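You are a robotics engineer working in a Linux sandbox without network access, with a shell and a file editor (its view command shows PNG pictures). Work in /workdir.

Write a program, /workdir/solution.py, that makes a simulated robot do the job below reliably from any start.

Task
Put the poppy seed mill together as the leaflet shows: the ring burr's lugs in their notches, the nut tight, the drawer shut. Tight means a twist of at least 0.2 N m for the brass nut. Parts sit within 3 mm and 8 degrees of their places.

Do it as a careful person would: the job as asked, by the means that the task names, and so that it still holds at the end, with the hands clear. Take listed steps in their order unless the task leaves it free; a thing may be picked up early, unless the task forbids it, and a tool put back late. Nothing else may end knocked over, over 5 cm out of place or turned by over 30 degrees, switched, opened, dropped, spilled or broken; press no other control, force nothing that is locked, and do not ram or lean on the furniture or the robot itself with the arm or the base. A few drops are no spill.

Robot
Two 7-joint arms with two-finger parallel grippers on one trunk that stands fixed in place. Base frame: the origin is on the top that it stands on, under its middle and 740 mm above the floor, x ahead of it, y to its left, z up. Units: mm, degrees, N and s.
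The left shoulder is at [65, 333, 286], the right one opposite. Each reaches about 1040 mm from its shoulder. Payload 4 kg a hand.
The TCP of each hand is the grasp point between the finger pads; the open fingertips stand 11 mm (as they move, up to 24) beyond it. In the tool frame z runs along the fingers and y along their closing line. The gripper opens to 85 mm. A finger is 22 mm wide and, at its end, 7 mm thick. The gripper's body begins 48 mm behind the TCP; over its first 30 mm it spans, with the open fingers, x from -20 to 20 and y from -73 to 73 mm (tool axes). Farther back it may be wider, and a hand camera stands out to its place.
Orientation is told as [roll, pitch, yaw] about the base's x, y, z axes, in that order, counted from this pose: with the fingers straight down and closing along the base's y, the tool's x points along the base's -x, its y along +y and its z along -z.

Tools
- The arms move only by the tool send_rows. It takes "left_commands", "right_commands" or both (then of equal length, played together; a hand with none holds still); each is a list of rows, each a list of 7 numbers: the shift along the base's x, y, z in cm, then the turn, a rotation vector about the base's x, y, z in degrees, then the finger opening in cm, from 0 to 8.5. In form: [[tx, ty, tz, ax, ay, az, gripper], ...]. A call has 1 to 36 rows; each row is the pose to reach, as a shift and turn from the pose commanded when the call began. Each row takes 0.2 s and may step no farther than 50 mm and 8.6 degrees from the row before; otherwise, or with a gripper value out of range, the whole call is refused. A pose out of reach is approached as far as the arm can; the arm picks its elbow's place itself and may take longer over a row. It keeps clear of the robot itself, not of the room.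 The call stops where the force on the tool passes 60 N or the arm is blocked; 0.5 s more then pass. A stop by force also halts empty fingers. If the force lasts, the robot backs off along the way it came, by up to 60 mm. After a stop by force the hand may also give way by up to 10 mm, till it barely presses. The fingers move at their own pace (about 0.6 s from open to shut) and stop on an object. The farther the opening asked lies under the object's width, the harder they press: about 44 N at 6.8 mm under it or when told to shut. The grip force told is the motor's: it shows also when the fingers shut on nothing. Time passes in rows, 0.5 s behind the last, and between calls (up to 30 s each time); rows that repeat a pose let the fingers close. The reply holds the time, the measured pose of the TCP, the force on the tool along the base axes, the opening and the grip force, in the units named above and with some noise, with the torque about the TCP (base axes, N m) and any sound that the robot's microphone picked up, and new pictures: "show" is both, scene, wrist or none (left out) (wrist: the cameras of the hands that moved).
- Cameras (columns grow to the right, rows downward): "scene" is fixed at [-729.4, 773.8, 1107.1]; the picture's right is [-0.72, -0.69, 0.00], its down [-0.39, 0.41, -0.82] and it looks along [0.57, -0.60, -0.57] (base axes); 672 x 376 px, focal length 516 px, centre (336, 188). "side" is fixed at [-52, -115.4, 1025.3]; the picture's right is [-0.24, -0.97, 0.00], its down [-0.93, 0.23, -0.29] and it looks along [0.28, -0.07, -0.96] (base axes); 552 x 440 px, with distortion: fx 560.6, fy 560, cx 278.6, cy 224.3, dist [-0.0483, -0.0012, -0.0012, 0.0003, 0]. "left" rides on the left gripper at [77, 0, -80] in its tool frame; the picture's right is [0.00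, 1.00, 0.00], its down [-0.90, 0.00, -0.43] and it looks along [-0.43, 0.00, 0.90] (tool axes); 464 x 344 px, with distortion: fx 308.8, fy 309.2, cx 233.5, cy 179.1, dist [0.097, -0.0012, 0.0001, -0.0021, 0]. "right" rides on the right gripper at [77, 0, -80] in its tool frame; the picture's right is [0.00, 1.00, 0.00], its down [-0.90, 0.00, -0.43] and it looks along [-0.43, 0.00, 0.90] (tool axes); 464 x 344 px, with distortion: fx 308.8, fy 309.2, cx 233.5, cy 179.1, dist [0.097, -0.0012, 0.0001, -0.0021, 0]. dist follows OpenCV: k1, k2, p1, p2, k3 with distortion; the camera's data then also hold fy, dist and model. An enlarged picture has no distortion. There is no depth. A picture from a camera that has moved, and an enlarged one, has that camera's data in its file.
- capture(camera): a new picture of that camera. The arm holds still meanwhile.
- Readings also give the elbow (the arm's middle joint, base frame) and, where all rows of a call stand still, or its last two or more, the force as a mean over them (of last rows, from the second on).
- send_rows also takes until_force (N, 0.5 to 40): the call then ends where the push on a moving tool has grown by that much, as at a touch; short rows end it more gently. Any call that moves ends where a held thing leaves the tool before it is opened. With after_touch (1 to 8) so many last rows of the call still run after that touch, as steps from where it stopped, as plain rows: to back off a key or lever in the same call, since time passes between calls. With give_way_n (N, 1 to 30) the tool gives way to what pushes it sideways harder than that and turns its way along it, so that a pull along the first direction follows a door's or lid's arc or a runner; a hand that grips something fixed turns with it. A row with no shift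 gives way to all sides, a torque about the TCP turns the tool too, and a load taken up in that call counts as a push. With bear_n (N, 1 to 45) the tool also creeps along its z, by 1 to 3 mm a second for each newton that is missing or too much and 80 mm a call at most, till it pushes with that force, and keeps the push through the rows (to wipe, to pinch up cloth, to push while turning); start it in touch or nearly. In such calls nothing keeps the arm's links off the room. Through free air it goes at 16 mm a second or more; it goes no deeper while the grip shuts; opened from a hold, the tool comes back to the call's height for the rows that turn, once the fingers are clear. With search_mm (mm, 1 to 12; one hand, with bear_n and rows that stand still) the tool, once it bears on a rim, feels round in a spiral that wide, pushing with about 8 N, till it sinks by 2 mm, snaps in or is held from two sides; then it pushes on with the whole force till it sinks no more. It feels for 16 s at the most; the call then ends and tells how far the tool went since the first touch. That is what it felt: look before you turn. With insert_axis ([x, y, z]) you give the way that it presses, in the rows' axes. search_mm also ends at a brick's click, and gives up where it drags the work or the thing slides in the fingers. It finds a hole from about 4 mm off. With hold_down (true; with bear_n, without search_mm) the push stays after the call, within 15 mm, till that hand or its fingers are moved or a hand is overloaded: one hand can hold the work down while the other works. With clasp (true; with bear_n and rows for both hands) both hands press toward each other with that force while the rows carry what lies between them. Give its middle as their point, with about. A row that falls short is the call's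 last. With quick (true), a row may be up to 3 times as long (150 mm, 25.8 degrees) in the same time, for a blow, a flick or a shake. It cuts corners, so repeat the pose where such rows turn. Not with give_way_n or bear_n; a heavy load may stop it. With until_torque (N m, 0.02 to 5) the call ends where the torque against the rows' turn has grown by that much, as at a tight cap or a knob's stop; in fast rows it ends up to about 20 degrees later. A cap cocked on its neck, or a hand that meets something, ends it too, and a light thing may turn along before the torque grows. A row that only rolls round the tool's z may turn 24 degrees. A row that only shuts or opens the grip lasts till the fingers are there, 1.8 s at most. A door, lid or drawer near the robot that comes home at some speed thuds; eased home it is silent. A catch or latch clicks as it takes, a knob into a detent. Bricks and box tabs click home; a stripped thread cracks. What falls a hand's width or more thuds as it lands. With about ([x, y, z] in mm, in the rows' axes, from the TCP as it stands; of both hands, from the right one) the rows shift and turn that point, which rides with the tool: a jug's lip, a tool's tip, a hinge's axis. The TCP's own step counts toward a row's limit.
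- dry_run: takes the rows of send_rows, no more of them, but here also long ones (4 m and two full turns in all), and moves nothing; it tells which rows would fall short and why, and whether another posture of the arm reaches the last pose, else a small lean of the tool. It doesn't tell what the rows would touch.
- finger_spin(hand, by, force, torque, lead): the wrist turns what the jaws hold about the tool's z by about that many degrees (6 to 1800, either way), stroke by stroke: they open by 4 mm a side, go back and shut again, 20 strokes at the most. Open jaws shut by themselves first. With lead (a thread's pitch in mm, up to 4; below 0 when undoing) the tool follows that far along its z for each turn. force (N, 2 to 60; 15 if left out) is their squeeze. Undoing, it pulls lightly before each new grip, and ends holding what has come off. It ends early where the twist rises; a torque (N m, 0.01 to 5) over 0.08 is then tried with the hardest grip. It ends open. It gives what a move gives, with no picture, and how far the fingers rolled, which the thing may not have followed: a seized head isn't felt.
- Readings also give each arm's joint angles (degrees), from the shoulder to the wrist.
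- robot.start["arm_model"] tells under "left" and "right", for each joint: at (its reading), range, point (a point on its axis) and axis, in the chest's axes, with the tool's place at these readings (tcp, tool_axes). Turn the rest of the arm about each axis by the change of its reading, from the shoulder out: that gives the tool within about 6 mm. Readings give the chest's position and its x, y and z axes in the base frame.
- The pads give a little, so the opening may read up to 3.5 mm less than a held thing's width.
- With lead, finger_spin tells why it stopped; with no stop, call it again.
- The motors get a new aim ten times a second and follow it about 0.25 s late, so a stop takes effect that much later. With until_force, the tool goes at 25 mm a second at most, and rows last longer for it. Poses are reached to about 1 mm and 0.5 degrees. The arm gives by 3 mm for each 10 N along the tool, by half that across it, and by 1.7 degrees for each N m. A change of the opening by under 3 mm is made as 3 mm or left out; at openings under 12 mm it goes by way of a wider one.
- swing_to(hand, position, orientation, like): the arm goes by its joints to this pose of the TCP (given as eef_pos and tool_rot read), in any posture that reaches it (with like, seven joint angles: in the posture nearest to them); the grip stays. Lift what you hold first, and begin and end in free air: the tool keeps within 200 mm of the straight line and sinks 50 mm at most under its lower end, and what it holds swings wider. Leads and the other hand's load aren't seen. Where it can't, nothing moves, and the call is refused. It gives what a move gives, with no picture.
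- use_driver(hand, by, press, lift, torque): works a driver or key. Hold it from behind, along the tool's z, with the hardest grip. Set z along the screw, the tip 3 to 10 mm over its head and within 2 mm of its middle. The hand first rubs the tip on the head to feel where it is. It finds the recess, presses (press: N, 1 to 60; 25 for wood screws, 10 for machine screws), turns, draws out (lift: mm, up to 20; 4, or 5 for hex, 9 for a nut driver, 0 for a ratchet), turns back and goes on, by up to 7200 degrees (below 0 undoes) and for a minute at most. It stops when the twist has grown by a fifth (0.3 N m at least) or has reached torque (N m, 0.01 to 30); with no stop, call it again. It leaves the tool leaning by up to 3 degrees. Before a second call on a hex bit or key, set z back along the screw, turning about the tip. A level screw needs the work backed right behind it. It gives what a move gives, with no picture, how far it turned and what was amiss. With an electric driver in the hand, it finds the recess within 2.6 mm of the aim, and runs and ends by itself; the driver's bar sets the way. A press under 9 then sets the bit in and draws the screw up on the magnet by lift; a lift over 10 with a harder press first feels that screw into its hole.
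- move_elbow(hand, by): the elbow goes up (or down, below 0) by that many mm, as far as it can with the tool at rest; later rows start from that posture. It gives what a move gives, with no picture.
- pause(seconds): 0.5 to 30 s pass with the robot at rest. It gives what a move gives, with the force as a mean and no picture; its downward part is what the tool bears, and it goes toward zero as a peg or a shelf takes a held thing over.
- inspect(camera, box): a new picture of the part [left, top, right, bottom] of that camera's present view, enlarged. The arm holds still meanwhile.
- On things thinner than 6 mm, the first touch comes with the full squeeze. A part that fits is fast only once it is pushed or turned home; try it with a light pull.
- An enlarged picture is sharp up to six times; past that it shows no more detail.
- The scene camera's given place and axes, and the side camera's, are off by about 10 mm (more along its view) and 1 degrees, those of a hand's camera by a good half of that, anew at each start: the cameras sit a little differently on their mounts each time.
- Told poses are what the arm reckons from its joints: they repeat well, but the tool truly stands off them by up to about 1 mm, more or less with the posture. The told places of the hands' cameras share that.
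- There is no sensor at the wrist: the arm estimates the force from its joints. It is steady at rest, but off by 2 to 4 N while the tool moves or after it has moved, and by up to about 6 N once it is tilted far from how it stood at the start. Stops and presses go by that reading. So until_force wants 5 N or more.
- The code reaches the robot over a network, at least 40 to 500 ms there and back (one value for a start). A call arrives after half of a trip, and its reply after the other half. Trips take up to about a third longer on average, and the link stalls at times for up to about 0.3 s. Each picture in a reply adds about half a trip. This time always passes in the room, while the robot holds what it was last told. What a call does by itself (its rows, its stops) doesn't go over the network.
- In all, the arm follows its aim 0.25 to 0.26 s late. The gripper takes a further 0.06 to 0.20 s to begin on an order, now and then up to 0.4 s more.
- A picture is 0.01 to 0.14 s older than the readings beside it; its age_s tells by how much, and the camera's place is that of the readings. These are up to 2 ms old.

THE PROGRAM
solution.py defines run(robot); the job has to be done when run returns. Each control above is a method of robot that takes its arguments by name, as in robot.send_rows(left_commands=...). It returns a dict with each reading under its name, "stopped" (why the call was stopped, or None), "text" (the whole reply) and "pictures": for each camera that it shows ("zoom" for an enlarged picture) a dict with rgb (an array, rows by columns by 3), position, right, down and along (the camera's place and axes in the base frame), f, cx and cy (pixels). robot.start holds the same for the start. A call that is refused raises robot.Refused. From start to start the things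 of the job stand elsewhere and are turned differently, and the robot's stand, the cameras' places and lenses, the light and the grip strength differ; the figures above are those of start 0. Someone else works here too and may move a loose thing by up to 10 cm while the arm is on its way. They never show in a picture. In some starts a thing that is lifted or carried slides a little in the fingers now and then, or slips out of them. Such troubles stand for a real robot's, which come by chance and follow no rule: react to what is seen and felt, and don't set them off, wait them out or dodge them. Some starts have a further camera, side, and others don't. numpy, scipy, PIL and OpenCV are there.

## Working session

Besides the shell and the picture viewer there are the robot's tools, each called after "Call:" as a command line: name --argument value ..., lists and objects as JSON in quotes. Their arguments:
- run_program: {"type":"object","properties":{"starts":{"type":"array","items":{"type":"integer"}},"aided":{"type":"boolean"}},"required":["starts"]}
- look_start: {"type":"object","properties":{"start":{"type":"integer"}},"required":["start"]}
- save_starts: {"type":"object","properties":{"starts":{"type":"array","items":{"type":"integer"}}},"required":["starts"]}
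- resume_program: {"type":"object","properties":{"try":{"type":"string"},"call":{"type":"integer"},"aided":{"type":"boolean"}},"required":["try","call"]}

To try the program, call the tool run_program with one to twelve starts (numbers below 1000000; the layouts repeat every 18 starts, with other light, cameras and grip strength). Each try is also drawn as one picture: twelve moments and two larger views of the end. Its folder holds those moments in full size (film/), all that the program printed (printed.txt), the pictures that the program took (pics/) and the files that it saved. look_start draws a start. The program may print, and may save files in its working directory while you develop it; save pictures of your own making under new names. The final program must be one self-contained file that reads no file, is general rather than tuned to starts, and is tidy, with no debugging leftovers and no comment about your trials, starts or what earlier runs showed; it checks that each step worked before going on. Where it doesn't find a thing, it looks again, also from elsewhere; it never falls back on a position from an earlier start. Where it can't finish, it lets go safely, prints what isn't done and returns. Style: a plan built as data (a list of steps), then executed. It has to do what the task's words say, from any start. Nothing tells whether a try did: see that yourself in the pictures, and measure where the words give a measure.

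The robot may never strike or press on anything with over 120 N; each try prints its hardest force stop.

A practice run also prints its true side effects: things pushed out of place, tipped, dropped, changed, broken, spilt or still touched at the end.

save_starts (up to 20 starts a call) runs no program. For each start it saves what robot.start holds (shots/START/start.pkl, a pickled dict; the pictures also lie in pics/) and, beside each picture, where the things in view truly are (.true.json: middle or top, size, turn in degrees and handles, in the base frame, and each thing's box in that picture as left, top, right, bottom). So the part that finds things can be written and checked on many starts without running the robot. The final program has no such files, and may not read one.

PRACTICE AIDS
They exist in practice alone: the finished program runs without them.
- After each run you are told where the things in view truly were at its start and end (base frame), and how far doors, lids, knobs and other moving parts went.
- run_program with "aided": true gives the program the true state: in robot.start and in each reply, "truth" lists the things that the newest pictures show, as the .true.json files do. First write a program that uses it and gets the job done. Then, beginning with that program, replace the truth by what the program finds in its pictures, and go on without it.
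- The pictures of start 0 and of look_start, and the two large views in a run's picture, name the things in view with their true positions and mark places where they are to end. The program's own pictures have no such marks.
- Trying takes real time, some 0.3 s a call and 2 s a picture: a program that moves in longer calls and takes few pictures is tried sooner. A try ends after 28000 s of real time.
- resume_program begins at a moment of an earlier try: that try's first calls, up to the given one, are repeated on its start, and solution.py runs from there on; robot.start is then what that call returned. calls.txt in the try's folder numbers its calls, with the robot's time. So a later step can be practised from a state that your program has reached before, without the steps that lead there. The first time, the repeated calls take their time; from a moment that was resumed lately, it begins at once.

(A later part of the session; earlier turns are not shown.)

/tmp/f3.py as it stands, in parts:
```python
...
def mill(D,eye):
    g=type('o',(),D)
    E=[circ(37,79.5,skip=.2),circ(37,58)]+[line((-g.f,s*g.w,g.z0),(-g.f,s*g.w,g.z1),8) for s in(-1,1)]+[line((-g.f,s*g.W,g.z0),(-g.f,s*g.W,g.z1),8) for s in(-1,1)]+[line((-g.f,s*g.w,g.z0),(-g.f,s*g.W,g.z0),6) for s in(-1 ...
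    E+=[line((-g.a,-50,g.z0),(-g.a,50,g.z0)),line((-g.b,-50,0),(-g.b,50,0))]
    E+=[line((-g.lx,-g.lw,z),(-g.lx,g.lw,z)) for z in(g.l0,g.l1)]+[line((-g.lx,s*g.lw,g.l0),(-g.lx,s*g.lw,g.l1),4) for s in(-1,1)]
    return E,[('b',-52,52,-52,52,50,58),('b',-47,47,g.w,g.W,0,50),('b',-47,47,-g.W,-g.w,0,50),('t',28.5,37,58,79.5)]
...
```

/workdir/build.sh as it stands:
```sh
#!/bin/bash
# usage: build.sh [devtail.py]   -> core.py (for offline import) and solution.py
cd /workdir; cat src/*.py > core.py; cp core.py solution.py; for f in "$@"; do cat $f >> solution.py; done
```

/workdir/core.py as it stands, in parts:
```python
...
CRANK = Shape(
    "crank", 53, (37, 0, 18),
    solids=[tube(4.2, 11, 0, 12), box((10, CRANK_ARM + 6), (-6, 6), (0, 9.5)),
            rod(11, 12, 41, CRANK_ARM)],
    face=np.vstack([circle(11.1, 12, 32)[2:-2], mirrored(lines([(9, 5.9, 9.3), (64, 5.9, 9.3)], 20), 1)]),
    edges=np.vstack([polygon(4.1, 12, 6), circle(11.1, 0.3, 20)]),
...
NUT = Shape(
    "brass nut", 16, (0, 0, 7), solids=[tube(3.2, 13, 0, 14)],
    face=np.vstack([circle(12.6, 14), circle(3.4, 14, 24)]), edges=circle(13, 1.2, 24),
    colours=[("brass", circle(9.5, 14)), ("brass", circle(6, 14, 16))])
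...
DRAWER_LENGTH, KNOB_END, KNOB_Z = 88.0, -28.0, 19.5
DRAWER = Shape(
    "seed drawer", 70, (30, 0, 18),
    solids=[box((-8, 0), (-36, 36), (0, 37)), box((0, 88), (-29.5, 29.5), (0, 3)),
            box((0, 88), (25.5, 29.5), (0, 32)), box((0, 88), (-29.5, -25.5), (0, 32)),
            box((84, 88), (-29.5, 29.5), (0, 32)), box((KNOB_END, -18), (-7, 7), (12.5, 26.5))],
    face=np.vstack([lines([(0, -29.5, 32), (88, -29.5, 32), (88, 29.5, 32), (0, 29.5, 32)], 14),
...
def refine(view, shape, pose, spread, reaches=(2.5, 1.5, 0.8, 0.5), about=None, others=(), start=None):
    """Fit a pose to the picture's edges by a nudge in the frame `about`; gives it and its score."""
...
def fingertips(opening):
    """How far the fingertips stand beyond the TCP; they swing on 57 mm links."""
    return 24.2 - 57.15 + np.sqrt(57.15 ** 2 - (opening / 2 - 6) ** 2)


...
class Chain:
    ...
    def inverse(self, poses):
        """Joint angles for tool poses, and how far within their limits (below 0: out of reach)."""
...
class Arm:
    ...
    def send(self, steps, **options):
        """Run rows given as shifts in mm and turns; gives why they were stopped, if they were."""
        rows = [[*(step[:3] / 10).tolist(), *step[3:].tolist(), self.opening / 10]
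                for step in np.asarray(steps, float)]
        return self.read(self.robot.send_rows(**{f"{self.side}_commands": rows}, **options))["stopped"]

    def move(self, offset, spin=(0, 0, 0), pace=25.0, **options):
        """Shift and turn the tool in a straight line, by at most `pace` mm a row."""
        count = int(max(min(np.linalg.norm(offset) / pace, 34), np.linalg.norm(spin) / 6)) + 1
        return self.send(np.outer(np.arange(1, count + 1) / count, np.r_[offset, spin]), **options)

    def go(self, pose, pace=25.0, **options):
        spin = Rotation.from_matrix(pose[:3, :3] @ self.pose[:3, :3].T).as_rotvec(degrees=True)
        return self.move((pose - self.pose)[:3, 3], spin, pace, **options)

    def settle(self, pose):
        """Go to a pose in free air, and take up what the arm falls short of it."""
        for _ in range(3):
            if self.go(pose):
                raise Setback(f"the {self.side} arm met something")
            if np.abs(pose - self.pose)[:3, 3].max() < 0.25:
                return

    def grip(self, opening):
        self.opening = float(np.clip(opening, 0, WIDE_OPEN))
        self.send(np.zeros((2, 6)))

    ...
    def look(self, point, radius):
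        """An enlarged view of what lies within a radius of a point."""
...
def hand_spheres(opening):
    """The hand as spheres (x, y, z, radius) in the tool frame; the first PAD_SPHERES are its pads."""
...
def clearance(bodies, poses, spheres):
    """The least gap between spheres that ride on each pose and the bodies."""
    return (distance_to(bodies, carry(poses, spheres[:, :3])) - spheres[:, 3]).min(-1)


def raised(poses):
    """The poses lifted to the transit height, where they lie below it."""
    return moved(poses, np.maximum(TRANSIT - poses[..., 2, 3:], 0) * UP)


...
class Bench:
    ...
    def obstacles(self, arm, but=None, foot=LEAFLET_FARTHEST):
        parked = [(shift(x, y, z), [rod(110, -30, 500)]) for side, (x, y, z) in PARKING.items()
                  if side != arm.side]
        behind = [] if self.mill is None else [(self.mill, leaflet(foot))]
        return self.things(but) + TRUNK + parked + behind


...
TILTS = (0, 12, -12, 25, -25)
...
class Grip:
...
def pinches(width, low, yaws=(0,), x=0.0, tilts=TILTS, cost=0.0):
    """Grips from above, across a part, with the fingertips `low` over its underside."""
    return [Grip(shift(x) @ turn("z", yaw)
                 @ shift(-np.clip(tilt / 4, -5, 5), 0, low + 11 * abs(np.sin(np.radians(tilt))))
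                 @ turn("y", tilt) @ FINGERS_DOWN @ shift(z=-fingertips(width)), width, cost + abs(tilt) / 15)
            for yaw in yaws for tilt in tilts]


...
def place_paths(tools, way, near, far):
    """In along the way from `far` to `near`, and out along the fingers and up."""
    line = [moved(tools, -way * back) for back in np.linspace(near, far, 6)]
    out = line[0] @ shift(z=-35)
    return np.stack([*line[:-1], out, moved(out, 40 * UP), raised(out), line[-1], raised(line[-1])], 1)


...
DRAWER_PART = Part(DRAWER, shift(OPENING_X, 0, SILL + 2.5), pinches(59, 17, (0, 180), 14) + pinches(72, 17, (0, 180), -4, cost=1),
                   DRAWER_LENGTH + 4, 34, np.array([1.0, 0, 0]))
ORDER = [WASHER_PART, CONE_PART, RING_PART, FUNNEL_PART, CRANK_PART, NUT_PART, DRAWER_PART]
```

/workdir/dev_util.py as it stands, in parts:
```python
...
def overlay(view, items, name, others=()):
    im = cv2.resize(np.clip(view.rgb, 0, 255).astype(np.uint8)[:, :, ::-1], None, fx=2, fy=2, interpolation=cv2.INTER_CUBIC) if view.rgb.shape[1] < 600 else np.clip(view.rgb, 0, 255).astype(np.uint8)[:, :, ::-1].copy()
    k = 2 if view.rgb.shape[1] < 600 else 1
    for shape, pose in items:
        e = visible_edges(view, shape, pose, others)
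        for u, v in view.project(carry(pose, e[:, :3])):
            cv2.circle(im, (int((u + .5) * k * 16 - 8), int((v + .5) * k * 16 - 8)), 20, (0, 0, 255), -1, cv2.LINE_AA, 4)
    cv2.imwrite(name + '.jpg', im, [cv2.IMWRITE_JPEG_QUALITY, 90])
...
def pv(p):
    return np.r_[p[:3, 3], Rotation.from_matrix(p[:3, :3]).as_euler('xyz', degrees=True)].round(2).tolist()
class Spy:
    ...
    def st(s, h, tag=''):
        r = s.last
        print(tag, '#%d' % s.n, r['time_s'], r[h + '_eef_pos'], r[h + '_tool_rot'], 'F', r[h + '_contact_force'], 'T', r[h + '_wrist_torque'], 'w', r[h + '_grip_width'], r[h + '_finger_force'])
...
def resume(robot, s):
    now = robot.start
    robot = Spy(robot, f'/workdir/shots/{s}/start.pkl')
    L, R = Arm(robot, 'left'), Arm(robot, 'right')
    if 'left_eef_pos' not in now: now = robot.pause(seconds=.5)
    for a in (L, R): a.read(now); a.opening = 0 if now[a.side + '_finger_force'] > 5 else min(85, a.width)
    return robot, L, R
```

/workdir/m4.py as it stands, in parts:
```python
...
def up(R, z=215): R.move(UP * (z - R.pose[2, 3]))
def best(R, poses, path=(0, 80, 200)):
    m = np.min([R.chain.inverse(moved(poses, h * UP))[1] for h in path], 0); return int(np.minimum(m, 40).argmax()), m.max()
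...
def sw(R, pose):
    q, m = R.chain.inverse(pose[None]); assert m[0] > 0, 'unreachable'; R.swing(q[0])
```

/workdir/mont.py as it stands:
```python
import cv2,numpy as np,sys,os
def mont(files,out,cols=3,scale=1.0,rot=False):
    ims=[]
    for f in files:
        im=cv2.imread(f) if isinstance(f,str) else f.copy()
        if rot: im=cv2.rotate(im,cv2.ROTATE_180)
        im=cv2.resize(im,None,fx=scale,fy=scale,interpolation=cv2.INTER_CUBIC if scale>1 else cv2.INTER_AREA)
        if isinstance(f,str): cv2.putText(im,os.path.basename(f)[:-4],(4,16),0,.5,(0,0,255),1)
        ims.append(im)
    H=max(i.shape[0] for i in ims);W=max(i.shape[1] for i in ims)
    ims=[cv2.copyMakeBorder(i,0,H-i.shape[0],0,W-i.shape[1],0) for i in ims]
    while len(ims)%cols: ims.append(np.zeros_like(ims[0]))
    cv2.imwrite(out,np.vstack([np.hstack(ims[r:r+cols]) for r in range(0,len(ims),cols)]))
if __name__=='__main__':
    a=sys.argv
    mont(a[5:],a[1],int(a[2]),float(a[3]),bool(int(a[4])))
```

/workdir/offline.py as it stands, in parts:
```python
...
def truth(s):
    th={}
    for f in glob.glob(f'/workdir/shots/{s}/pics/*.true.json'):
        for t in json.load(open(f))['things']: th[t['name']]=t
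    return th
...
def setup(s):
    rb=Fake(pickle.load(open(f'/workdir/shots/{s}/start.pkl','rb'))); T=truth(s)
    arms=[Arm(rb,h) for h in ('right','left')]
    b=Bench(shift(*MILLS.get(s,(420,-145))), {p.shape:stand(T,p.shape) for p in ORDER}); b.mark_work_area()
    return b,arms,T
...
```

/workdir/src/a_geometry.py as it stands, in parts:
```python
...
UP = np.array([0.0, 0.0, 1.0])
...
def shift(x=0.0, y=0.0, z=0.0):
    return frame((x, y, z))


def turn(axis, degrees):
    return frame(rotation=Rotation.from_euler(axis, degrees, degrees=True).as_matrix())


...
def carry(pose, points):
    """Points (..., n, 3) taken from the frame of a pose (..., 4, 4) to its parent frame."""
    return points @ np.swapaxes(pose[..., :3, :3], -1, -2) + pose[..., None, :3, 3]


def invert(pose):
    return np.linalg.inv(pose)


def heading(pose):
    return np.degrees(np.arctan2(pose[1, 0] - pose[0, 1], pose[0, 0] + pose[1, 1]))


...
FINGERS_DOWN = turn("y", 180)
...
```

```bash
cd /workdir && cat > /tmp/d1.py <<'E'
import sys; sys.path.insert(0,'/workdir')
from offline import *
p=DRAWER_PART
for s in (0,3,7,13,6,11):
    b,arms,T=setup(s)
    for q in ORDER[:-1]: del b.loose[q.shape]; b.fitted[q.shape]=q.seat
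    print('layout',s)
    for arm in arms:
        for name,grips in (('side14',pinches(59,17,(0,180),14)),('side30',pinches(59,17,(0,180),30)),('plate',pinches(72,20,(0,180),-4))):
          for g,(yaw,tilt) in zip(grips,[(y,t) for y in (0,180) for t in TILTS]):
            tool=(b.mill@p.seat@g.tool)[None]; row=[]
            for rel in (30,45,55,65,74):
                P=place_paths(tool,p.way,rel,p.entry)
                gap=clearance(b.obstacles(arm,DRAWER),P,hand_spheres(g.width+8)).min()
                m=arm.chain.inverse(P[0,[0,-2,-1]])[1]
                row.append((gap,m))
            if any(gp>1.5 and m.min()>2 for gp,m in row): print(' ',arm.side,name,yaw,tilt,' '.join('%5.1f/%3.0f,%3.0f,%3.0f'%(gp,*m) for gp,m in row))
E
python3 /tmp/d1.py
```

```text
layout 0
  left side14 0 0 -12.0/ 53, 49, 47   1.7/ 52, 49, 47   1.8/ 51, 49, 47   1.6/ 51, 49, 47   2.5/ 50, 49, 47
  left side14 0 -12   2.3/ 49, 46, 50  10.6/ 48, 46, 50  10.9/ 47, 46, 50  13.4/ 47, 46, 50  17.2/ 47, 46, 50
  left side14 0 -25   2.1/ 45, 45, 51  17.1/ 45, 45, 51  22.8/ 45, 45, 51  28.7/ 45, 45, 51  34.6/ 45, 45, 51
  left side14 180 12 -17.1/ 49, 46, 50  -5.8/ 48, 46, 50   3.4/ 47, 46, 50  12.9/ 47, 46, 50  13.7/ 47, 46, 50
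  left side14 180 25   2.1/ 45, 45, 51  17.1/ 45, 45, 51  24.7/ 45, 45, 51  24.7/ 45, 45, 51  25.8/ 45, 45, 51
  left side30 0 0 -23.8/ 55, 50, 47 -13.0/ 53, 50, 47  -3.0/ 53, 50, 47   1.6/ 52, 50, 47   1.6/ 51, 50, 47
  left side30 0 -12 -13.7/ 50, 47, 51   1.3/ 49, 47, 51  10.5/ 48, 47, 51  10.5/ 48, 47, 51  11.4/ 47, 47, 51
  left side30 0 -25 -13.9/ 46, 45, 51   1.1/ 45, 45, 51  11.1/ 45, 45, 51  19.8/ 45, 45, 51  24.5/ 45, 45, 51
  left side30 180 12 -18.3/ 50, 47, 51 -17.6/ 49, 47, 51 -11.0/ 48, 47, 51  -2.2/ 48, 47, 51   6.2/ 47, 47, 51
  left side30 180 25 -13.9/ 46, 45, 51   1.1/ 45, 45, 51  11.1/ 45, 45, 51  21.1/ 45, 45, 51  24.7/ 45, 45, 51
  left plate 0 0   1.5/ 52, 48, 47   1.3/ 51, 48, 47   1.9/ 50, 48, 47   5.4/ 50, 48, 47  10.4/ 49, 48, 47
  left plate 0 -12  10.1/ 48, 46, 50  12.2/ 47, 46, 50  16.2/ 47, 46, 50  21.6/ 46, 46, 50  27.4/ 46, 46, 50
  left plate 0 -25  18.7/ 45, 45, 50  26.5/ 45, 45, 50  32.9/ 45, 45, 50  39.9/ 45, 45, 50  46.6/ 45, 45, 50
  left plate 180 12  -3.8/ 48, 46, 50  10.3/ 47, 46, 50  13.4/ 47, 46, 50  13.3/ 46, 46, 50  13.9/ 46, 46, 50
  left plate 180 25  20.4/ 45, 45, 50  24.5/ 45, 45, 50  25.3/ 45, 45, 50  27.6/ 45, 45, 50  30.9/ 45, 45, 50
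layout 3
  left side14 0 0 -12.0/ 60, 63, 41   1.7/ 61, 63, 41   1.8/ 62, 63, 41   1.6/ 63, 63, 41   2.5/ 64, 63, 41
  left side14 0 -12   2.3/ 63, 59, 46  10.6/ 62, 59, 46  10.9/ 61, 59, 46  13.4/ 60, 59, 46  17.2/ 60, 59, 46
  left side14 0 -25   2.1/ 58, 56, 49  17.1/ 57, 56, 49  22.8/ 57, 56, 49  28.7/ 57, 56, 49  34.6/ 56, 56, 49
  left side14 180 12 -17.1/ 63, 59, 46  -5.8/ 62, 59, 46   3.4/ 61, 59, 46  12.9/ 60, 59, 46  13.7/ 60, 59, 46
  left side14 180 25   2.1/ 58, 56, 49  17.1/ 57, 56, 49  24.7/ 57, 56, 49  24.7/ 57, 56, 49  25.8/ 56, 56, 49
  left side30 0 0 -23.8/ 59, 64, 40 -13.0/ 60, 64, 40  -3.0/ 61, 64, 40   1.6/ 62, 64, 40   1.6/ 63, 64, 40
  left side30 0 -12 -13.7/ 64, 60, 46   1.3/ 63, 60, 46  10.5/ 62, 60, 46  10.5/ 61, 60, 46  11.4/ 61, 60, 46
  left side30 0 -25 -13.9/ 59, 56, 49   1.1/ 58, 56, 49  11.1/ 58, 56, 49  19.8/ 57, 56, 49  24.5/ 57, 56, 49
  left side30 180 12 -18.3/ 64, 60, 46 -17.6/ 63, 60, 46 -11.0/ 62, 60, 46  -2.2/ 61, 60, 46   6.2/ 61, 60, 46
  left side30 180 25 -13.9/ 59, 56, 49   1.1/ 58, 56, 49  11.1/ 58, 56, 49  21.1/ 57, 56, 49  24.7/ 57, 56, 49
  left plate 0 0   1.5/ 62, 62, 41   1.3/ 63, 62, 41   1.9/ 64, 62, 41   5.4/ 64, 62, 41  10.4/ 63, 62, 41
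  left plate 0 -12  10.1/ 62, 58, 46  12.2/ 61, 58, 46  16.2/ 60, 58, 46  21.6/ 59, 58, 46  27.4/ 59, 58, 46
  left plate 0 -25  18.7/ 57, 56, 48  26.5/ 57, 56, 48  32.9/ 56, 56, 48  39.9/ 56, 56, 48  41.9/ 56, 56, 48
  left plate 180 12  -3.8/ 62, 58, 46  10.3/ 61, 58, 46  13.4/ 60, 58, 46  13.3/ 59, 58, 46  13.9/ 59, 58, 46
  left plate 180 25  20.4/ 57, 56, 48  24.5/ 57, 56, 48  25.3/ 56, 56, 48  27.6/ 56, 56, 48  30.9/ 56, 56, 48
layout 7
  right side14 0 0 -12.0/ 20, 11, 28   1.7/ 18, 11, 28   1.8/ 17, 11, 28   1.6/ 15, 11, 28   2.5/ 14, 11, 28
  right side14 0 -12   2.3/ 11,  3, 21  10.6/  9,  3, 21  10.9/  7,  3, 21  13.4/  6,  3, 21  17.2/  5,  3, 21
  right side14 180 12 -17.1/ 11,  3, 21  -5.8/  9,  3, 21   3.4/  7,  3, 21  12.9/  6,  3, 21  13.7/  5,  3, 21
  right side30 0 0 -23.8/ 23, 14, 30 -13.0/ 21, 14, 30  -3.0/ 19, 14, 30   1.6/ 18, 14, 30   1.6/ 16, 14, 30
  right side30 0 -12 -13.7/ 13,  5, 23   1.3/ 11,  5, 23  10.5/  9,  5, 23  10.5/  8,  5, 23  11.4/  7,  5, 23
  right side30 180 12 -18.3/ 13,  5, 22 -17.6/ 11,  5, 22 -11.0/  9,  5, 22  -2.2/  8,  5, 22   6.2/  7,  5, 22
  right plate 0 0   1.5/ 18,  9, 27   1.3/ 15,  9, 27   1.9/ 14,  9, 27   5.4/ 13,  9, 27  10.4/ 11,  9, 27
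  left side14 0 0 -12.0/ 53, 57, 44   1.7/ 54, 57, 44   1.8/ 55, 57, 44   1.6/ 56, 57, 44   2.5/ 57, 57, 44
  left side14 0 -12   2.3/ 56, 51, 51  10.6/ 55, 51, 51  10.9/ 54, 51, 51  13.4/ 53, 51, 51  17.2/ 52, 51, 51
  left side14 0 -25   2.1/ 50, 47, 55  17.1/ 49, 47, 55  22.8/ 49, 47, 55  28.7/ 48, 47, 55  34.6/ 48, 47, 55
  left side14 180 12 -17.1/ 56, 51, 51  -5.8/ 55, 51, 51   3.4/ 54, 51, 51  12.9/ 53, 51, 51  13.7/ 52, 51, 51
  left side14 180 25   2.1/ 50, 47, 55  17.1/ 49, 47, 55  24.7/ 49, 47, 55  24.7/ 48, 47, 55  25.8/ 47, 47, 55
  left side30 0 0 -23.8/ 52, 57, 43 -13.0/ 53, 57, 43  -3.0/ 54, 57, 43   1.6/ 55, 57, 43   1.6/ 56, 57, 43
  left side30 0 -12 -13.7/ 58, 52, 51   1.3/ 57, 52, 51  10.5/ 56, 52, 51  10.5/ 55, 52, 51  11.4/ 54, 52, 51
  left side30 0 -25 -13.9/ 51, 47, 55   1.1/ 50, 47, 55  11.1/ 50, 47, 55  19.8/ 49, 47, 55  24.5/ 48, 47, 55
  left side30 180 12 -18.3/ 58, 52, 51 -17.6/ 57, 52, 51 -11.0/ 56, 52, 51  -2.2/ 55, 52, 51   6.2/ 54, 52, 51
  left side30 180 25 -13.9/ 51, 47, 55   1.1/ 50, 47, 55  11.1/ 50, 47, 55  21.1/ 49, 47, 55  24.7/ 48, 47, 55
  left plate 0 0   1.5/ 55, 55, 44   1.3/ 56, 55, 44   1.9/ 57, 55, 44   5.4/ 58, 55, 44  10.4/ 57, 55, 44
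  left plate 0 -12  10.1/ 55, 50, 51  12.2/ 53, 50, 51  16.2/ 53, 50, 51  21.6/ 52, 50, 51  27.4/ 51, 50, 51
  left plate 0 -25  18.7/ 49, 46, 54  26.5/ 48, 46, 54  32.9/ 48, 46, 54  39.9/ 47, 46, 54  46.6/ 47, 46, 54
  left plate 180 12  -3.8/ 55, 50, 51  10.3/ 53, 50, 51  13.4/ 53, 50, 51  13.3/ 52, 50, 51  13.9/ 51, 50, 51
  left plate 180 25  20.4/ 49, 46, 54  24.5/ 48, 46, 54  25.3/ 48, 46, 54  27.6/ 47, 46, 54  30.9/ 47, 46, 54
layout 13
  right side14 0 0 -12.0/ 11,  3, 15   1.7/ 10,  3, 15   1.8/  9,  3, 15   1.6/  7,  3, 15   2.5/  6,  3, 15
  right side30 0 0 -23.8/ 10,  5, 14 -13.0/ 11,  5, 14  -3.0/ 11,  5, 14   1.6/ 10,  5, 14   1.6/  8,  5, 14
  left side14 0 0 -12.0/ 53, 58, 31   1.7/ 55, 58, 31   1.8/ 55, 58, 31   1.6/ 56, 58, 31   2.5/ 57, 58, 31
  left side14 0 -12   2.3/ 63, 65, 39  10.6/ 63, 65, 39  10.9/ 63, 65, 39  13.4/ 64, 65, 39  17.2/ 64, 65, 39
  left side14 0 -25   2.1/ 67, 66, 44  17.1/ 67, 66, 44  22.8/ 67, 66, 44  28.7/ 67, 66, 44  34.6/ 67, 66, 44
  left side14 180 12 -17.1/ 63, 65, 39  -5.8/ 63, 65, 39   3.4/ 63, 65, 39  12.9/ 64, 65, 39  13.7/ 64, 65, 39
  left side14 180 25   2.1/ 67, 66, 44  17.1/ 67, 66, 44  24.7/ 67, 66, 44  24.7/ 67, 66, 44  25.8/ 67, 66, 44
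  left side30 0 0 -23.8/ 52, 57, 30 -13.0/ 53, 57, 30  -3.0/ 54, 57, 30   1.6/ 55, 57, 30   1.6/ 56, 57, 30
  left side30 0 -12 -13.7/ 61, 64, 39   1.3/ 62, 64, 39  10.5/ 63, 64, 39  10.5/ 63, 64, 39  11.4/ 64, 64, 39
  left side30 0 -25 -13.9/ 67, 67, 45   1.1/ 67, 67, 45  11.1/ 67, 67, 45  19.8/ 67, 67, 45  24.5/ 67, 67, 45
  left side30 180 12 -18.3/ 61, 64, 39 -17.6/ 62, 64, 39 -11.0/ 63, 64, 39  -2.2/ 63, 64, 39   6.2/ 64, 64, 39
  left side30 180 25 -13.9/ 67, 67, 45   1.1/ 67, 67, 45  11.1/ 67, 67, 45  21.1/ 67, 67, 45  24.7/ 67, 67, 45
  left plate 0 0   1.5/ 55, 59, 33   1.3/ 56, 59, 33   1.9/ 57, 59, 33   5.4/ 58, 59, 33  10.4/ 58, 59, 33
  left plate 0 -12  10.1/ 63, 65, 40  12.2/ 64, 65, 40  16.2/ 64, 65, 40  21.6/ 64, 65, 40  27.4/ 65, 65, 40
  left plate 0 -25  18.7/ 67, 66, 44  26.5/ 67, 66, 44  32.9/ 67, 66, 44  34.1/ 67, 66, 44  34.1/ 66, 66, 44
  left plate 180 12  -3.8/ 63, 65, 40  10.3/ 64, 65, 40  13.4/ 64, 65, 40  13.3/ 64, 65, 40  13.9/ 65, 65, 40
  left plate 180 25  20.4/ 67, 66, 44  24.5/ 67, 66, 44  25.3/ 67, 66, 44  27.6/ 67, 66, 44  30.9/ 66, 66, 44
layout 6
  left side14 0 -25   2.1/ 36, 42, 21  17.1/ 38, 42, 21  21.0/ 39, 42, 21  21.0/ 40, 42, 21  21.0/ 40, 42, 21
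  left side14 180 25   2.1/ 36, 42, 21  17.1/ 38, 42, 21  21.0/ 39, 42, 21  21.0/ 40, 42, 21  21.0/ 41, 42, 21
  left side30 0 -25 -13.9/ 34, 41, 19   1.1/ 36, 41, 19  11.1/ 37, 41, 19  19.8/ 38, 41, 19  24.5/ 39, 41, 19
  left side30 180 25 -13.9/ 35, 41, 19   1.1/ 36, 41, 19  11.1/ 37, 41, 19  21.1/ 38, 41, 19  24.7/ 39, 41, 19
  left plate 0 -25   4.6/ 38, 43, 22   4.6/ 39, 43, 22   4.6/ 40, 43, 22   4.6/ 41, 43, 22   4.6/ 42, 43, 22
  left plate 180 25   4.6/ 38, 43, 22   4.6/ 40, 43, 22   4.6/ 40, 43, 22   4.6/ 41, 43, 22   4.6/ 42, 43, 22
layout 11
  right side14 0 0 -12.0/ 15,  5, 22   1.7/ 12,  5, 22   1.8/ 10,  5, 22   1.6/  9,  5, 22   2.5/  7,  5, 22
  right side30 0 0 -23.8/ 16,  7, 20 -13.0/ 15,  7, 20  -3.0/ 13,  7, 20   1.6/ 11,  7, 20   1.6/ 10,  7, 20
```

```bash
cd /workdir && ls runs/011_start7/ | head -60; cat show.py
```

```text
calls.txt
cone0.pkl
cone1.pkl
cone2.pkl
cone3.pkl
cone4.pkl
crank0.pkl
crank2.pkl
crank3.pkl
crank4.pkl
drawer0.pkl
drawer1.pkl
drawer2.pkl
drawer3.pkl
drawer4.pkl
film
film.png
funnel0.pkl
funnel1.pkl
funnel2.pkl
funnel3.pkl
funnel4.pkl
mill0.pkl
mill1.pkl
mill2.pkl
mill3.pkl
mill4.pkl
mill5.pkl
mill6.pkl
mill7.pkl
mill8.pkl
mill9.pkl
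nut2.pkl
nut3.pkl
nut4.pkl
pics
printed.txt
ring0.pkl
ring1.pkl
ring2.pkl
ring3.pkl
ring4.pkl
solution.py
washer0.pkl
washer2.pkl
washer3.pkl
washer4.pkl
import sys; sys.path.insert(0,'/workdir')
from dev import *
from mont import mont
def show(files,cols=4,scale=1.0,out='v/a.png'):
    fs=[]
    for f in files:
        v=load(f); n='/tmp/'+f.split('/')[-1][:-4]+'.png'; cv2.imwrite(n,v.rgb.astype(np.uint8)[::-1,::-1,::-1]); fs.append(n)
    mont(fs,out,cols,scale)
if __name__=='__main__': show(sys.argv[3:],int(sys.argv[1]),float(sys.argv[2]))
```

```bash
cd /workdir && python3 show.py 3 1 runs/011_start7/drawer[0-4].pkl runs/011_start7/mill[5-8].pkl
```

```text
(no output)
```

View /workdir/v/a.png

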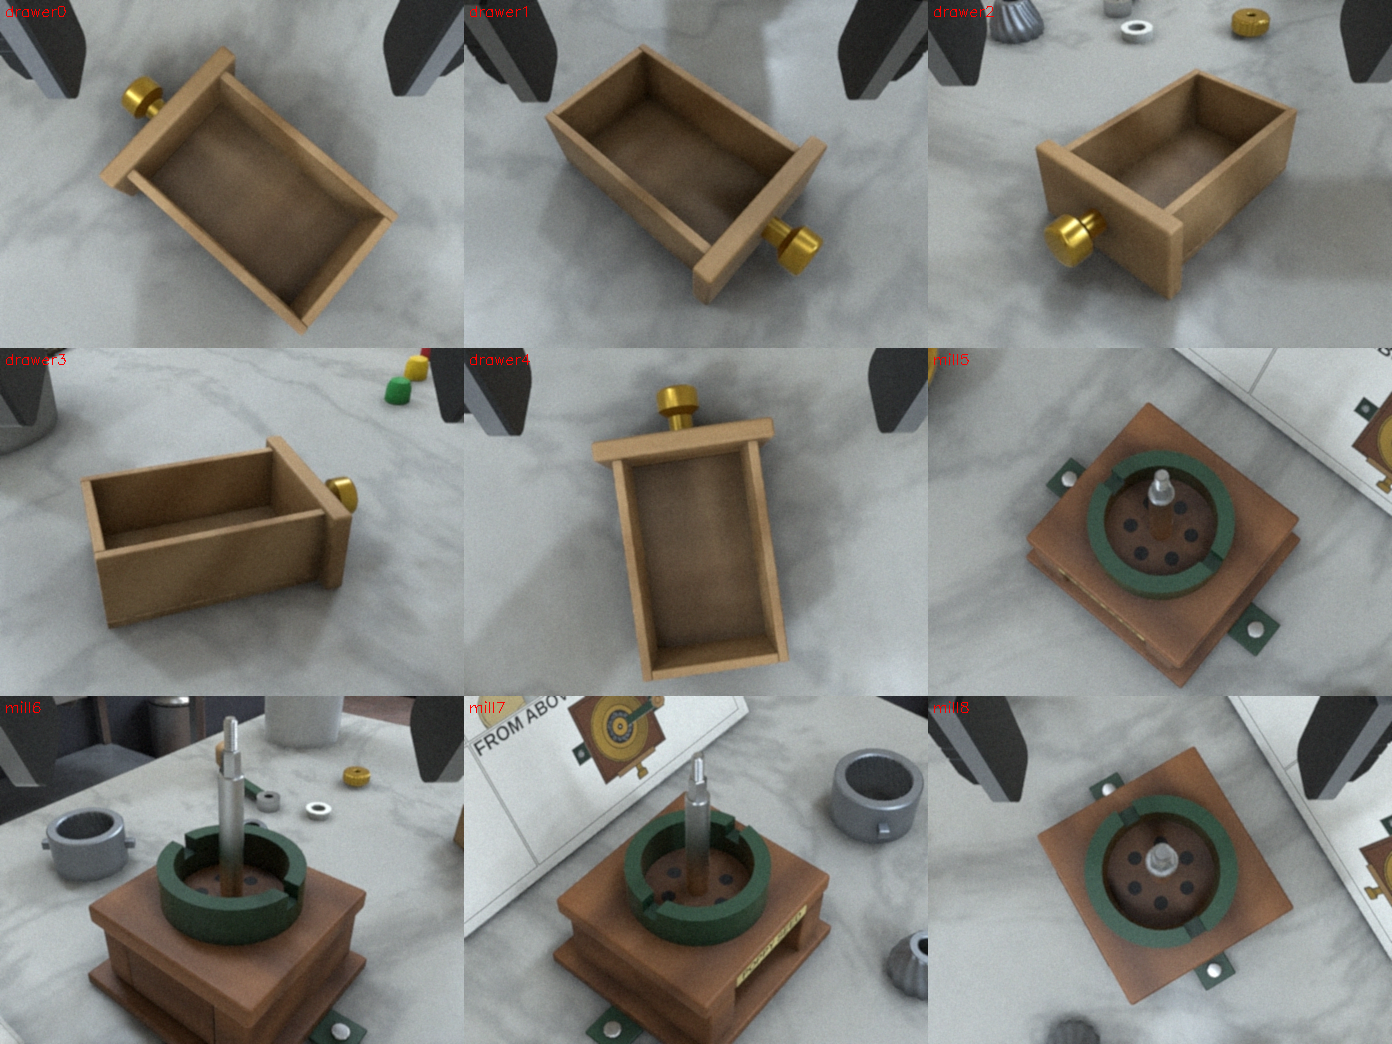

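```bash
cd /workdir && cat > /tmp/d2.py <<'E'
import sys; sys.path.insert(0,'/workdir')
from offline import *
p=DRAWER_PART
def knob(roll,tilt,yaw): return Grip(shift(-26,0,KNOB_Z)@turn('x',roll)@turn('y',-tilt)@turn('z',yaw)@FINGERS_DOWN@shift(z=7-fingertips(17)),17,abs(roll)/25+abs(tilt)/25)
G=[(r,t,y) for r in (0,-25,25) for t in (-8,0,10,20,30,40) for y in (0,180)]
for s in (0,3,7,13,6,11):
    b,arms,T=setup(s)
    for q in ORDER[:-1]: del b.loose[q.shape]; b.fitted[q.shape]=q.seat
    print('layout',s)
    for arm in arms:
        n=0
        for r,t,y in G:
            g=knob(r,t,y); tool=(b.mill@p.seat@g.tool)[None]; row=[]
            for rel in (0,20,45):
                P=place_paths(tool,p.way,rel,p.entry)
                gap=clearance(b.obstacles(arm,DRAWER),P,hand_spheres(g.width+8)).min()
                m=arm.chain.inverse(P[0,[0,-2,-1]])[1]
                row.append((gap,m))
            if any(gp>1.5 and m.min()>4 for gp,m in row[:3 if s==11 else 1]): print(' ',arm.side,r,t,y,' '.join('%5.1f/%3.0f,%3.0f,%3.0f'%(gp,*m) for gp,m in row))
E
python3 /tmp/d2.py
```

```text
layout 0
  right -25 10 0   2.2/ 19, 15, 28  12.6/ 18, 15, 28  29.7/ 16, 15, 28
  right -25 20 0  13.4/ 15, 13, 26  27.1/ 14, 13, 26  27.1/ 13, 13, 26
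  right -25 20 180   6.6/ 15, 13, 26  12.4/ 14, 13, 26  22.0/ 13, 13, 26
  left 0 10 0   8.9/ 49, 45, 50   9.4/ 48, 45, 50  21.5/ 47, 45, 50
  left 0 20 0  11.6/ 46, 45, 49  20.2/ 45, 45, 49  37.0/ 45, 45, 49
  left 0 20 180   9.3/ 46, 45, 49  18.3/ 45, 45, 49  21.5/ 45, 45, 49
  left 0 30 0  13.5/ 44, 45, 47  33.5/ 44, 45, 47  53.7/ 44, 45, 47
  left 0 30 180  13.5/ 44, 44, 47  24.2/ 44, 44, 47  34.6/ 44, 44, 47
  left 0 40 0  13.9/ 44, 47, 43  33.9/ 45, 47, 43  56.5/ 45, 47, 43
  left 0 40 180  13.9/ 35, 33, 43  33.9/ 34, 33, 43  49.6/ 34, 33, 43
  left -25 10 0   2.2/ 22, 18, 31  12.6/ 21, 18, 31  29.7/ 20, 18, 31
  left -25 20 0  13.4/ 20, 19, 31  27.1/ 20, 19, 31  27.1/ 19, 19, 31
  left -25 20 180   6.6/ 20, 19, 31  12.4/ 20, 19, 31  22.0/ 19, 19, 31
layout 3
  right -25 10 0   2.2/ 15,  8, 23  12.6/ 13,  8, 23  29.7/ 11,  8, 23
  right -25 20 0  13.4/  9,  4, 18  27.3/  8,  4, 18  45.9/  6,  4, 18
  right -25 20 180   6.6/  9,  4, 18  12.4/  8,  4, 18  22.0/  6,  4, 18
  left 0 10 0   8.9/ 63, 57, 45   9.4/ 61, 57, 45  21.5/ 60, 57, 45
  left 0 20 0  11.6/ 59, 56, 47  20.2/ 58, 56, 47  36.1/ 57, 56, 47
  left 0 20 180   9.3/ 59, 56, 47  18.3/ 58, 56, 47  21.5/ 57, 56, 47
  left 0 30 0  13.5/ 56, 55, 46  31.6/ 56, 55, 46  31.6/ 55, 55, 46
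  left 0 30 180  13.5/ 56, 53, 46  24.2/ 56, 53, 46  34.6/ 55, 53, 46
  left 0 40 0  13.9/ 55, 56, 44  31.2/ 55, 56, 44  31.0/ 55, 56, 44
  left 0 40 180  13.9/ 45, 41, 44  33.9/ 44, 41, 44  36.0/ 43, 41, 44
  left -25 10 0   2.2/ 32, 29, 41  12.6/ 33, 29, 41  29.7/-99, 29, 41
  left -25 20 0  13.4/ 32, 29, 39  27.3/ 31, 29, 39  45.9/ 30, 29, 39
  left -25 30 0  13.5/ 31, 30, 39  33.5/ 31, 30, 39  58.5/ 30, 30, 39
  left -25 30 180  13.5/  5,  5, 39  23.4/  5,  5, 39  37.4/  5,  5, 39
  left -25 40 0  13.9/ 33, 34, 40  33.9/ 33, 34, 40  48.0/ 33, 34, 40
  left -25 40 180  13.9/  6,  4, 25  33.9/  6,  4, 25  48.0/  6,  4, 25
layout 7
  right -25 10 0   2.2/ 28, 20, 32  12.6/ 26, 20, 32  29.7/ 24, 20, 32
  right -25 20 0  13.4/ 21, 15, 27  27.3/ 20, 15, 27  45.9/ 18, 15, 27
  right -25 20 180   6.6/ 21, 15, 27  12.4/ 20, 15, 27  22.0/ 18, 15, 27
  right -25 30 0  13.5/ 16, 11, 22  33.5/ 14, 11, 22  42.2/ 13, 11, 22
  right -25 30 180  13.5/ 15, 11, 22  23.4/ 14, 11, 22  37.4/ 13, 11, 22
  right -25 40 0  13.9/ 11,  9, 17  33.9/ 10,  9, 17  36.7/  9,  9, 17
  right -25 40 180  13.9/ 11,  9, 17  33.9/ 10,  9, 17  47.0/  9,  9, 17
  left 0 10 0   8.9/ 56, 49, 50   9.4/ 54, 49, 50  21.5/ 52, 49, 50
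  left 0 20 0  11.6/ 51, 46, 53  20.2/ 50, 46, 53  37.0/ 48, 46, 53
  left 0 20 180   9.3/ 51, 46, 53  18.3/ 50, 46, 53  21.5/ 48, 46, 53
  left 0 30 0  13.5/ 47, 44, 53  33.5/ 47, 44, 53  53.7/ 46, 44, 53
  left 0 30 180  13.5/ 47, 44, 53  24.2/ 47, 44, 53  34.6/ 46, 44, 53
  left 0 40 0  13.9/ 45, 44, 51  33.9/ 45, 44, 51  58.9/ 44, 44, 51
  left 0 40 180  13.9/ 40, 35, 51  33.9/ 38, 35, 51  49.6/ 37, 35, 51
  left -25 10 0   2.2/ 31, 23, 35  12.6/-99, 23, 35  29.7/ 27, 23, 35
  left -25 20 0  13.4/ 27, 21, 32  27.3/ 25, 21, 32  45.9/ 23, 21, 32
  left -25 20 180   6.6/ 26, 21, 32  12.4/ 25, 21, 32  22.0/ 23, 21, 32
  left -25 30 0  13.5/ 24, 21, 31  33.5/ 23, 21, 31  42.2/ 22, 21, 31
  left -25 30 180  13.5/ 18, 19, 31  23.4/ 19, 19, 31  37.4/ 19, 19, 31
  left -25 40 0  13.9/ 25, 24, 30  33.9/ 24, 24, 30  36.7/ 24, 24, 30
  left -25 40 180  13.9/ 17, 17, 23  33.9/ 17, 17, 23  47.0/ 17, 17, 23
  left 25 10 0   2.2/ 35, 38, 14  12.6/ 36, 38, 14  29.7/ 37, 38, 14
  left 25 20 0  13.4/ 41, 41, 19  23.7/ 41, 41, 19  23.7/ 41, 41, 19
  left 25 20 180   6.6/ 41, 41, 19  12.4/ 41, 41, 19  22.0/ 41, 41, 19
layout 13
  left 0 10 0   8.9/ 62, 65, 39   9.4/ 63, 65, 39  21.5/ 64, 65, 39
  left 0 20 0  11.6/ 67, 66, 42  20.2/ 67, 66, 42  25.1/ 67, 66, 42
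  left 0 20 180   9.3/ 67, 66, 42  18.3/ 67, 66, 42  21.5/ 67, 66, 42
  left -25 10 0   2.2/ 48, 41, 52  12.6/ 47, 41, 52  29.7/ 44, 41, 52
  left -25 20 0  13.4/ 45, 40, 50  27.3/ 43, 40, 50  45.9/ 42, 40, 50
  left -25 20 180   6.6/ 29, 10, 50  12.4/ 23, 10, 50  22.0/ 17, 10, 50
  left -25 30 0  13.5/ 43, 40, 49  33.5/ 42, 40, 49  47.0/ 41, 40, 49
  left -25 40 0  13.9/ 44, 43, 49  31.5/ 44, 43, 49  31.5/ 43, 43, 49
layout 6
  left -25 10 0   2.2/ 64, 62, 69  12.6/ 68, 62, 69  24.0/ 66, 62, 69
  left -25 20 0   8.0/ 66, 61, 71   8.0/ 65, 61, 71   8.0/ 63, 61, 71
  left -25 20 180   6.6/ 66, 48, 71  12.4/ 62, 48, 71  22.0/ 57, 48, 71
  left -25 30 180   2.6/ 36, 27, 58   2.6/ 34, 27, 58   2.6/ 31, 27, 58
layout 11
  right 25 -8 0 -15.2/ 32, 19, 32 -11.7/ 29, 19, 32   3.0/ 25, 19, 32
  right 25 0 0  -8.0/ 26, 14, 28  -1.1/ 23, 14, 28  14.3/ 20, 14, 28
  right 25 10 0   2.2/ 18,  8, 23  12.6/ 15,  8, 23  29.7/ 13,  8, 23
  right 25 10 180  -9.3/ 18,  8, 23   1.1/ 15,  8, 23   7.1/ 13,  8, 23
  left -25 -8 0 -15.2/ 22, 42, 22 -11.7/ 28, 42, 22   3.0/ 34, 42, 22
  left -25 0 0  -8.0/ 35, 49, 31  -1.1/ 39, 49, 31  14.3/ 43, 49, 31
  left -25 10 0   2.2/ 44, 53, 38  12.6/ 46, 53, 38  29.7/ 49, 53, 38
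  left -25 10 180  -3.7/ 44, 53, 38   1.1/ 46, 53, 38   7.1/ 49, 53, 38
```

```bash
cd /workdir && cat > m9.py <<'E'
def knob(roll,tilt,yaw): return shift(-26,0,KNOB_Z)@turn('x',roll)@turn('y',-tilt)@turn('z',yaw)@FINGERS_DOWN@shift(z=7-fingertips(17))
def run(robot):
    robot, L, R = resume(robot, 7)
    R.camera.error = np.array([1.46, 4.65, -2.43, -.39, .22, .21]); R.camera.calibrated = True
    mill = shift(419.28, -144.34) @ turn('z', .1); z = 140.0
    def tr():
        v = R.look(mill[:3, 3] + 150 * UP, 30); n, c = robot.truth.get(NUT.name), robot.truth.get(CRANK.name); return ' nut', n['yaw'], 'crank', c['yaw']
    def roll(deg, dz=0, step=8, **kw):
        n = int(np.ceil(abs(deg) / step)); return R.send(np.outer(np.arange(1, n + 1) / n, [0, 0, dz, 0, 0, deg]), **kw)
    R.move(-1.5 * UP); roll(150)
    for tq, step in ((.15, 4), (.25, 4), (.35, 4), (.5, 4), (.25, 8), (.35, 8), (.5, 8)):
        R.grip(0); h = heading(R.pose @ FINGERS_DOWN)
        r = roll(-64, step=step, until_torque=tq); d = (heading(R.pose @ FINGERS_DOWN) - h + 180) % 360 - 180
        print(tq, step, 'turned', round(d, 1), robot.last['right_wrist_torque'], tr())
        R.grip(38); roll(-d)
    up(R, 240)
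    D = shift(226.1, -10.4) @ turn('z', -131.6)
    opts = [(r, t, y) for r in (0, -25, 25) for t in (10, 20, 0) for y in (0, 180)]
    i, m = best(R, np.array([D @ knob(*o) for o in opts])); print(opts[i], m); g = D @ knob(*opts[i])
    R.grip(29); sw(R, raised(g @ shift(z=-75))); R.go(g @ shift(z=-75)); R.settle(g @ shift(z=-25)); R.go(g, until_force=8); held = invert(R.pose) @ D
    R.grip(0); robot.st('right', 'grip'); R.move(30 * UP, pace=8); robot.st('right', 'lift')
    for k in range(3):
        v = R.look(carry(R.pose @ held, np.array([DRAWER.middle]))[0], 75); p, s = refine(v, DRAWER, R.pose @ held, [3, 3, 3, 8, 8, 8], (4, 2.5, 1.5, .8, .5)); overlay(v, [(DRAWER, p)], 'd%d' % k)
        print(pv(invert(R.pose @ held) @ p), s, robot.truth[DRAWER.name]); robot.pause(seconds=5)
E
./build.sh dev_util.py m4.py m9.py
```

```text
(no output)
```

Call:
resume_program --try "018_start7" --call 308 --aided true

```text
start 7: the program ran to its end; ended at 561 s after 53 calls; force stops 0; side effects: mill drawer is still touched; picture: runs/021_start7/film.png
truly, at the start (base frame, mm): thrust washer middle [223.0, -205.0, 4.0], turned -66.0 degrees; cone burr middle [311.0, -215.0, 13.0], turned -96.0 degrees; ring burr middle [401.0, -306.0, 17.0], turned -49.0 degrees; brass funnel middle [392.0, 66.0, 20.0], turned -69.0 degrees; crank middle [227.0, -286.0, 21.0], turned -109.0 degrees; seed drawer middle [207.0, -33.0, 19.0], turned 138.0 degrees; brass nut middle [142.0, -211.0, 7.0], turned -143.0 degrees; leaflet middle [625.0, -125.0, 133.0], turned -91.0 degrees; sugar snowman middle [410.0, 175.0, 24.0], turned -90.0 degrees; gingerbread tree middle [502.0, 265.0, 50.0], turned -90.0 degrees
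truly, at the end (base frame, mm): cone burr middle [420.0, -144.0, 79.0], turned -149.0 degrees; ring burr middle [420.0, -144.0, 75.0], turned 88.0 degrees; brass funnel middle [420.0, -145.0, 102.0], turned -108.0 degrees; crank middle [420.0, -183.0, 148.0], turned -91.0 degrees; seed drawer middle [206.0, -33.0, 47.0], turned 138.0 degrees; green gumdrop middle [225.0, 176.0, 9.0], turned -90.0 degrees; green gumdrop middle [275.0, 176.0, 9.0], turned -90.0 degrees; yellow gumdrop middle [225.0, 228.0, 9.0], turned -90.0 degrees; yellow gumdrop middle [275.0, 228.0, 9.0], turned -90.0 degrees; sugar snowman middle [410.0, 175.0, 24.0], turned -90.0 degrees; gingerbread fence middle [334.0, 265.0, 29.0], turned -90.0 degrees; red gumdrop middle [225.0, 280.0, 9.0], turned -90.0 degrees; red gumdrop middle [275.0, 280.0, 9.0], turned -90.0 degrees; gingerbread fence middle [376.0, 265.0, 29.0], turned -90.0 degrees; gingerbread man middle [418.0, 265.0, 44.0], turned -90.0 degrees; biscuit rack middle [418.0, 265.0, 10.0], turned -90.0 degrees
    #4 send_rows stopped in row 5 (right hand): the torque grew by the amount asked; the commanded pose is now the measured one
0.15 4 turned -12.8 [0.04, 0.01, -0.03] (' nut', -42.0, 'crank', -91.0)
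    #9 send_rows stopped in row 5 (right hand): the torque grew by the amount asked; the commanded pose is now the measured one
0.25 4 turned -15.2 [0.21, 0.2, 0.07] (' nut', -42.0, 'crank', -91.0)
    #14 send_rows stopped in row 5 (right hand): the torque grew by the amount asked; the commanded pose is now the measured one
0.35 4 turned -13.3 [0.13, 0.08, -0.03] (' nut', -42.0, 'crank', -91.0)
    #19 send_rows stopped in row 5 (right hand): the torque grew by the amount asked; the commanded pose is now the measured one
0.5 4 turned -14.4 [0.11, -0.14, -0.04] (' nut', -42.0, 'crank', -91.0)
    #24 send_rows stopped in row 3 (right hand): the torque grew by the amount asked; the commanded pose is now the measured one
0.25 8 turned -16.4 [0.02, -0.11, -0.01] (' nut', -42.0, 'crank', -91.0)
    #29 send_rows stopped in row 3 (right hand): the torque grew by the amount asked; the commanded pose is now the measured one
0.35 8 turned -16.2 [-0.05, 0.21, 0.06] (' nut', -42.0, 'crank', -91.0)
0.5 8 turned -63.8 [0.13, 0.09, 0.07] (' nut', -42.0, 'crank', -91.0)
(0, 10, 0) 37.74531593141472
grip #46 542.4 [245.6, 12.1, 37.0] [-0.4, -10.1, -131.4] F [0.7, -1.3, 1.5] T [0.15, 0.03, -0.07] w 18.0 22.9
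lift #47 543.7 [245.2, 11.7, 67.2] [-0.4, -10.0, -131.4] F [-1.0, -0.8, -0.9] T [0.12, -0.14, -0.08] w 18.0 22.6
[0.0, -0.0, 0.0, -0.0, 0.0, -0.0] 0.0 {'name': 'seed drawer', 'centre': [206.0, -33.0, 48.0], 'size': [72.0, 116.0, 37.0], 'yaw': 138.0, 'tilt': 0, 'foot_top_z': [30.0, 67.0]}
[0.0, -0.0, 0.0, -0.0, 0.0, -0.0] 0.0 {'name': 'seed drawer', 'centre': [206.0, -33.0, 48.0], 'size': [72.0, 116.0, 37.0], 'yaw': 138.0, 'tilt': 1, 'foot_top_z': [29.0, 67.0]}
[0.0, -0.0, 0.0, -0.0, 0.0, -0.0] 0.0 {'name': 'seed drawer', 'centre': [206.0, -33.0, 47.0], 'size': [72.0, 116.0, 37.0], 'yaw': 138.0, 'tilt': 1, 'foot_top_z': [28.0, 67.0]}
```

View /workdir/runs/021_start7/d0.jpg

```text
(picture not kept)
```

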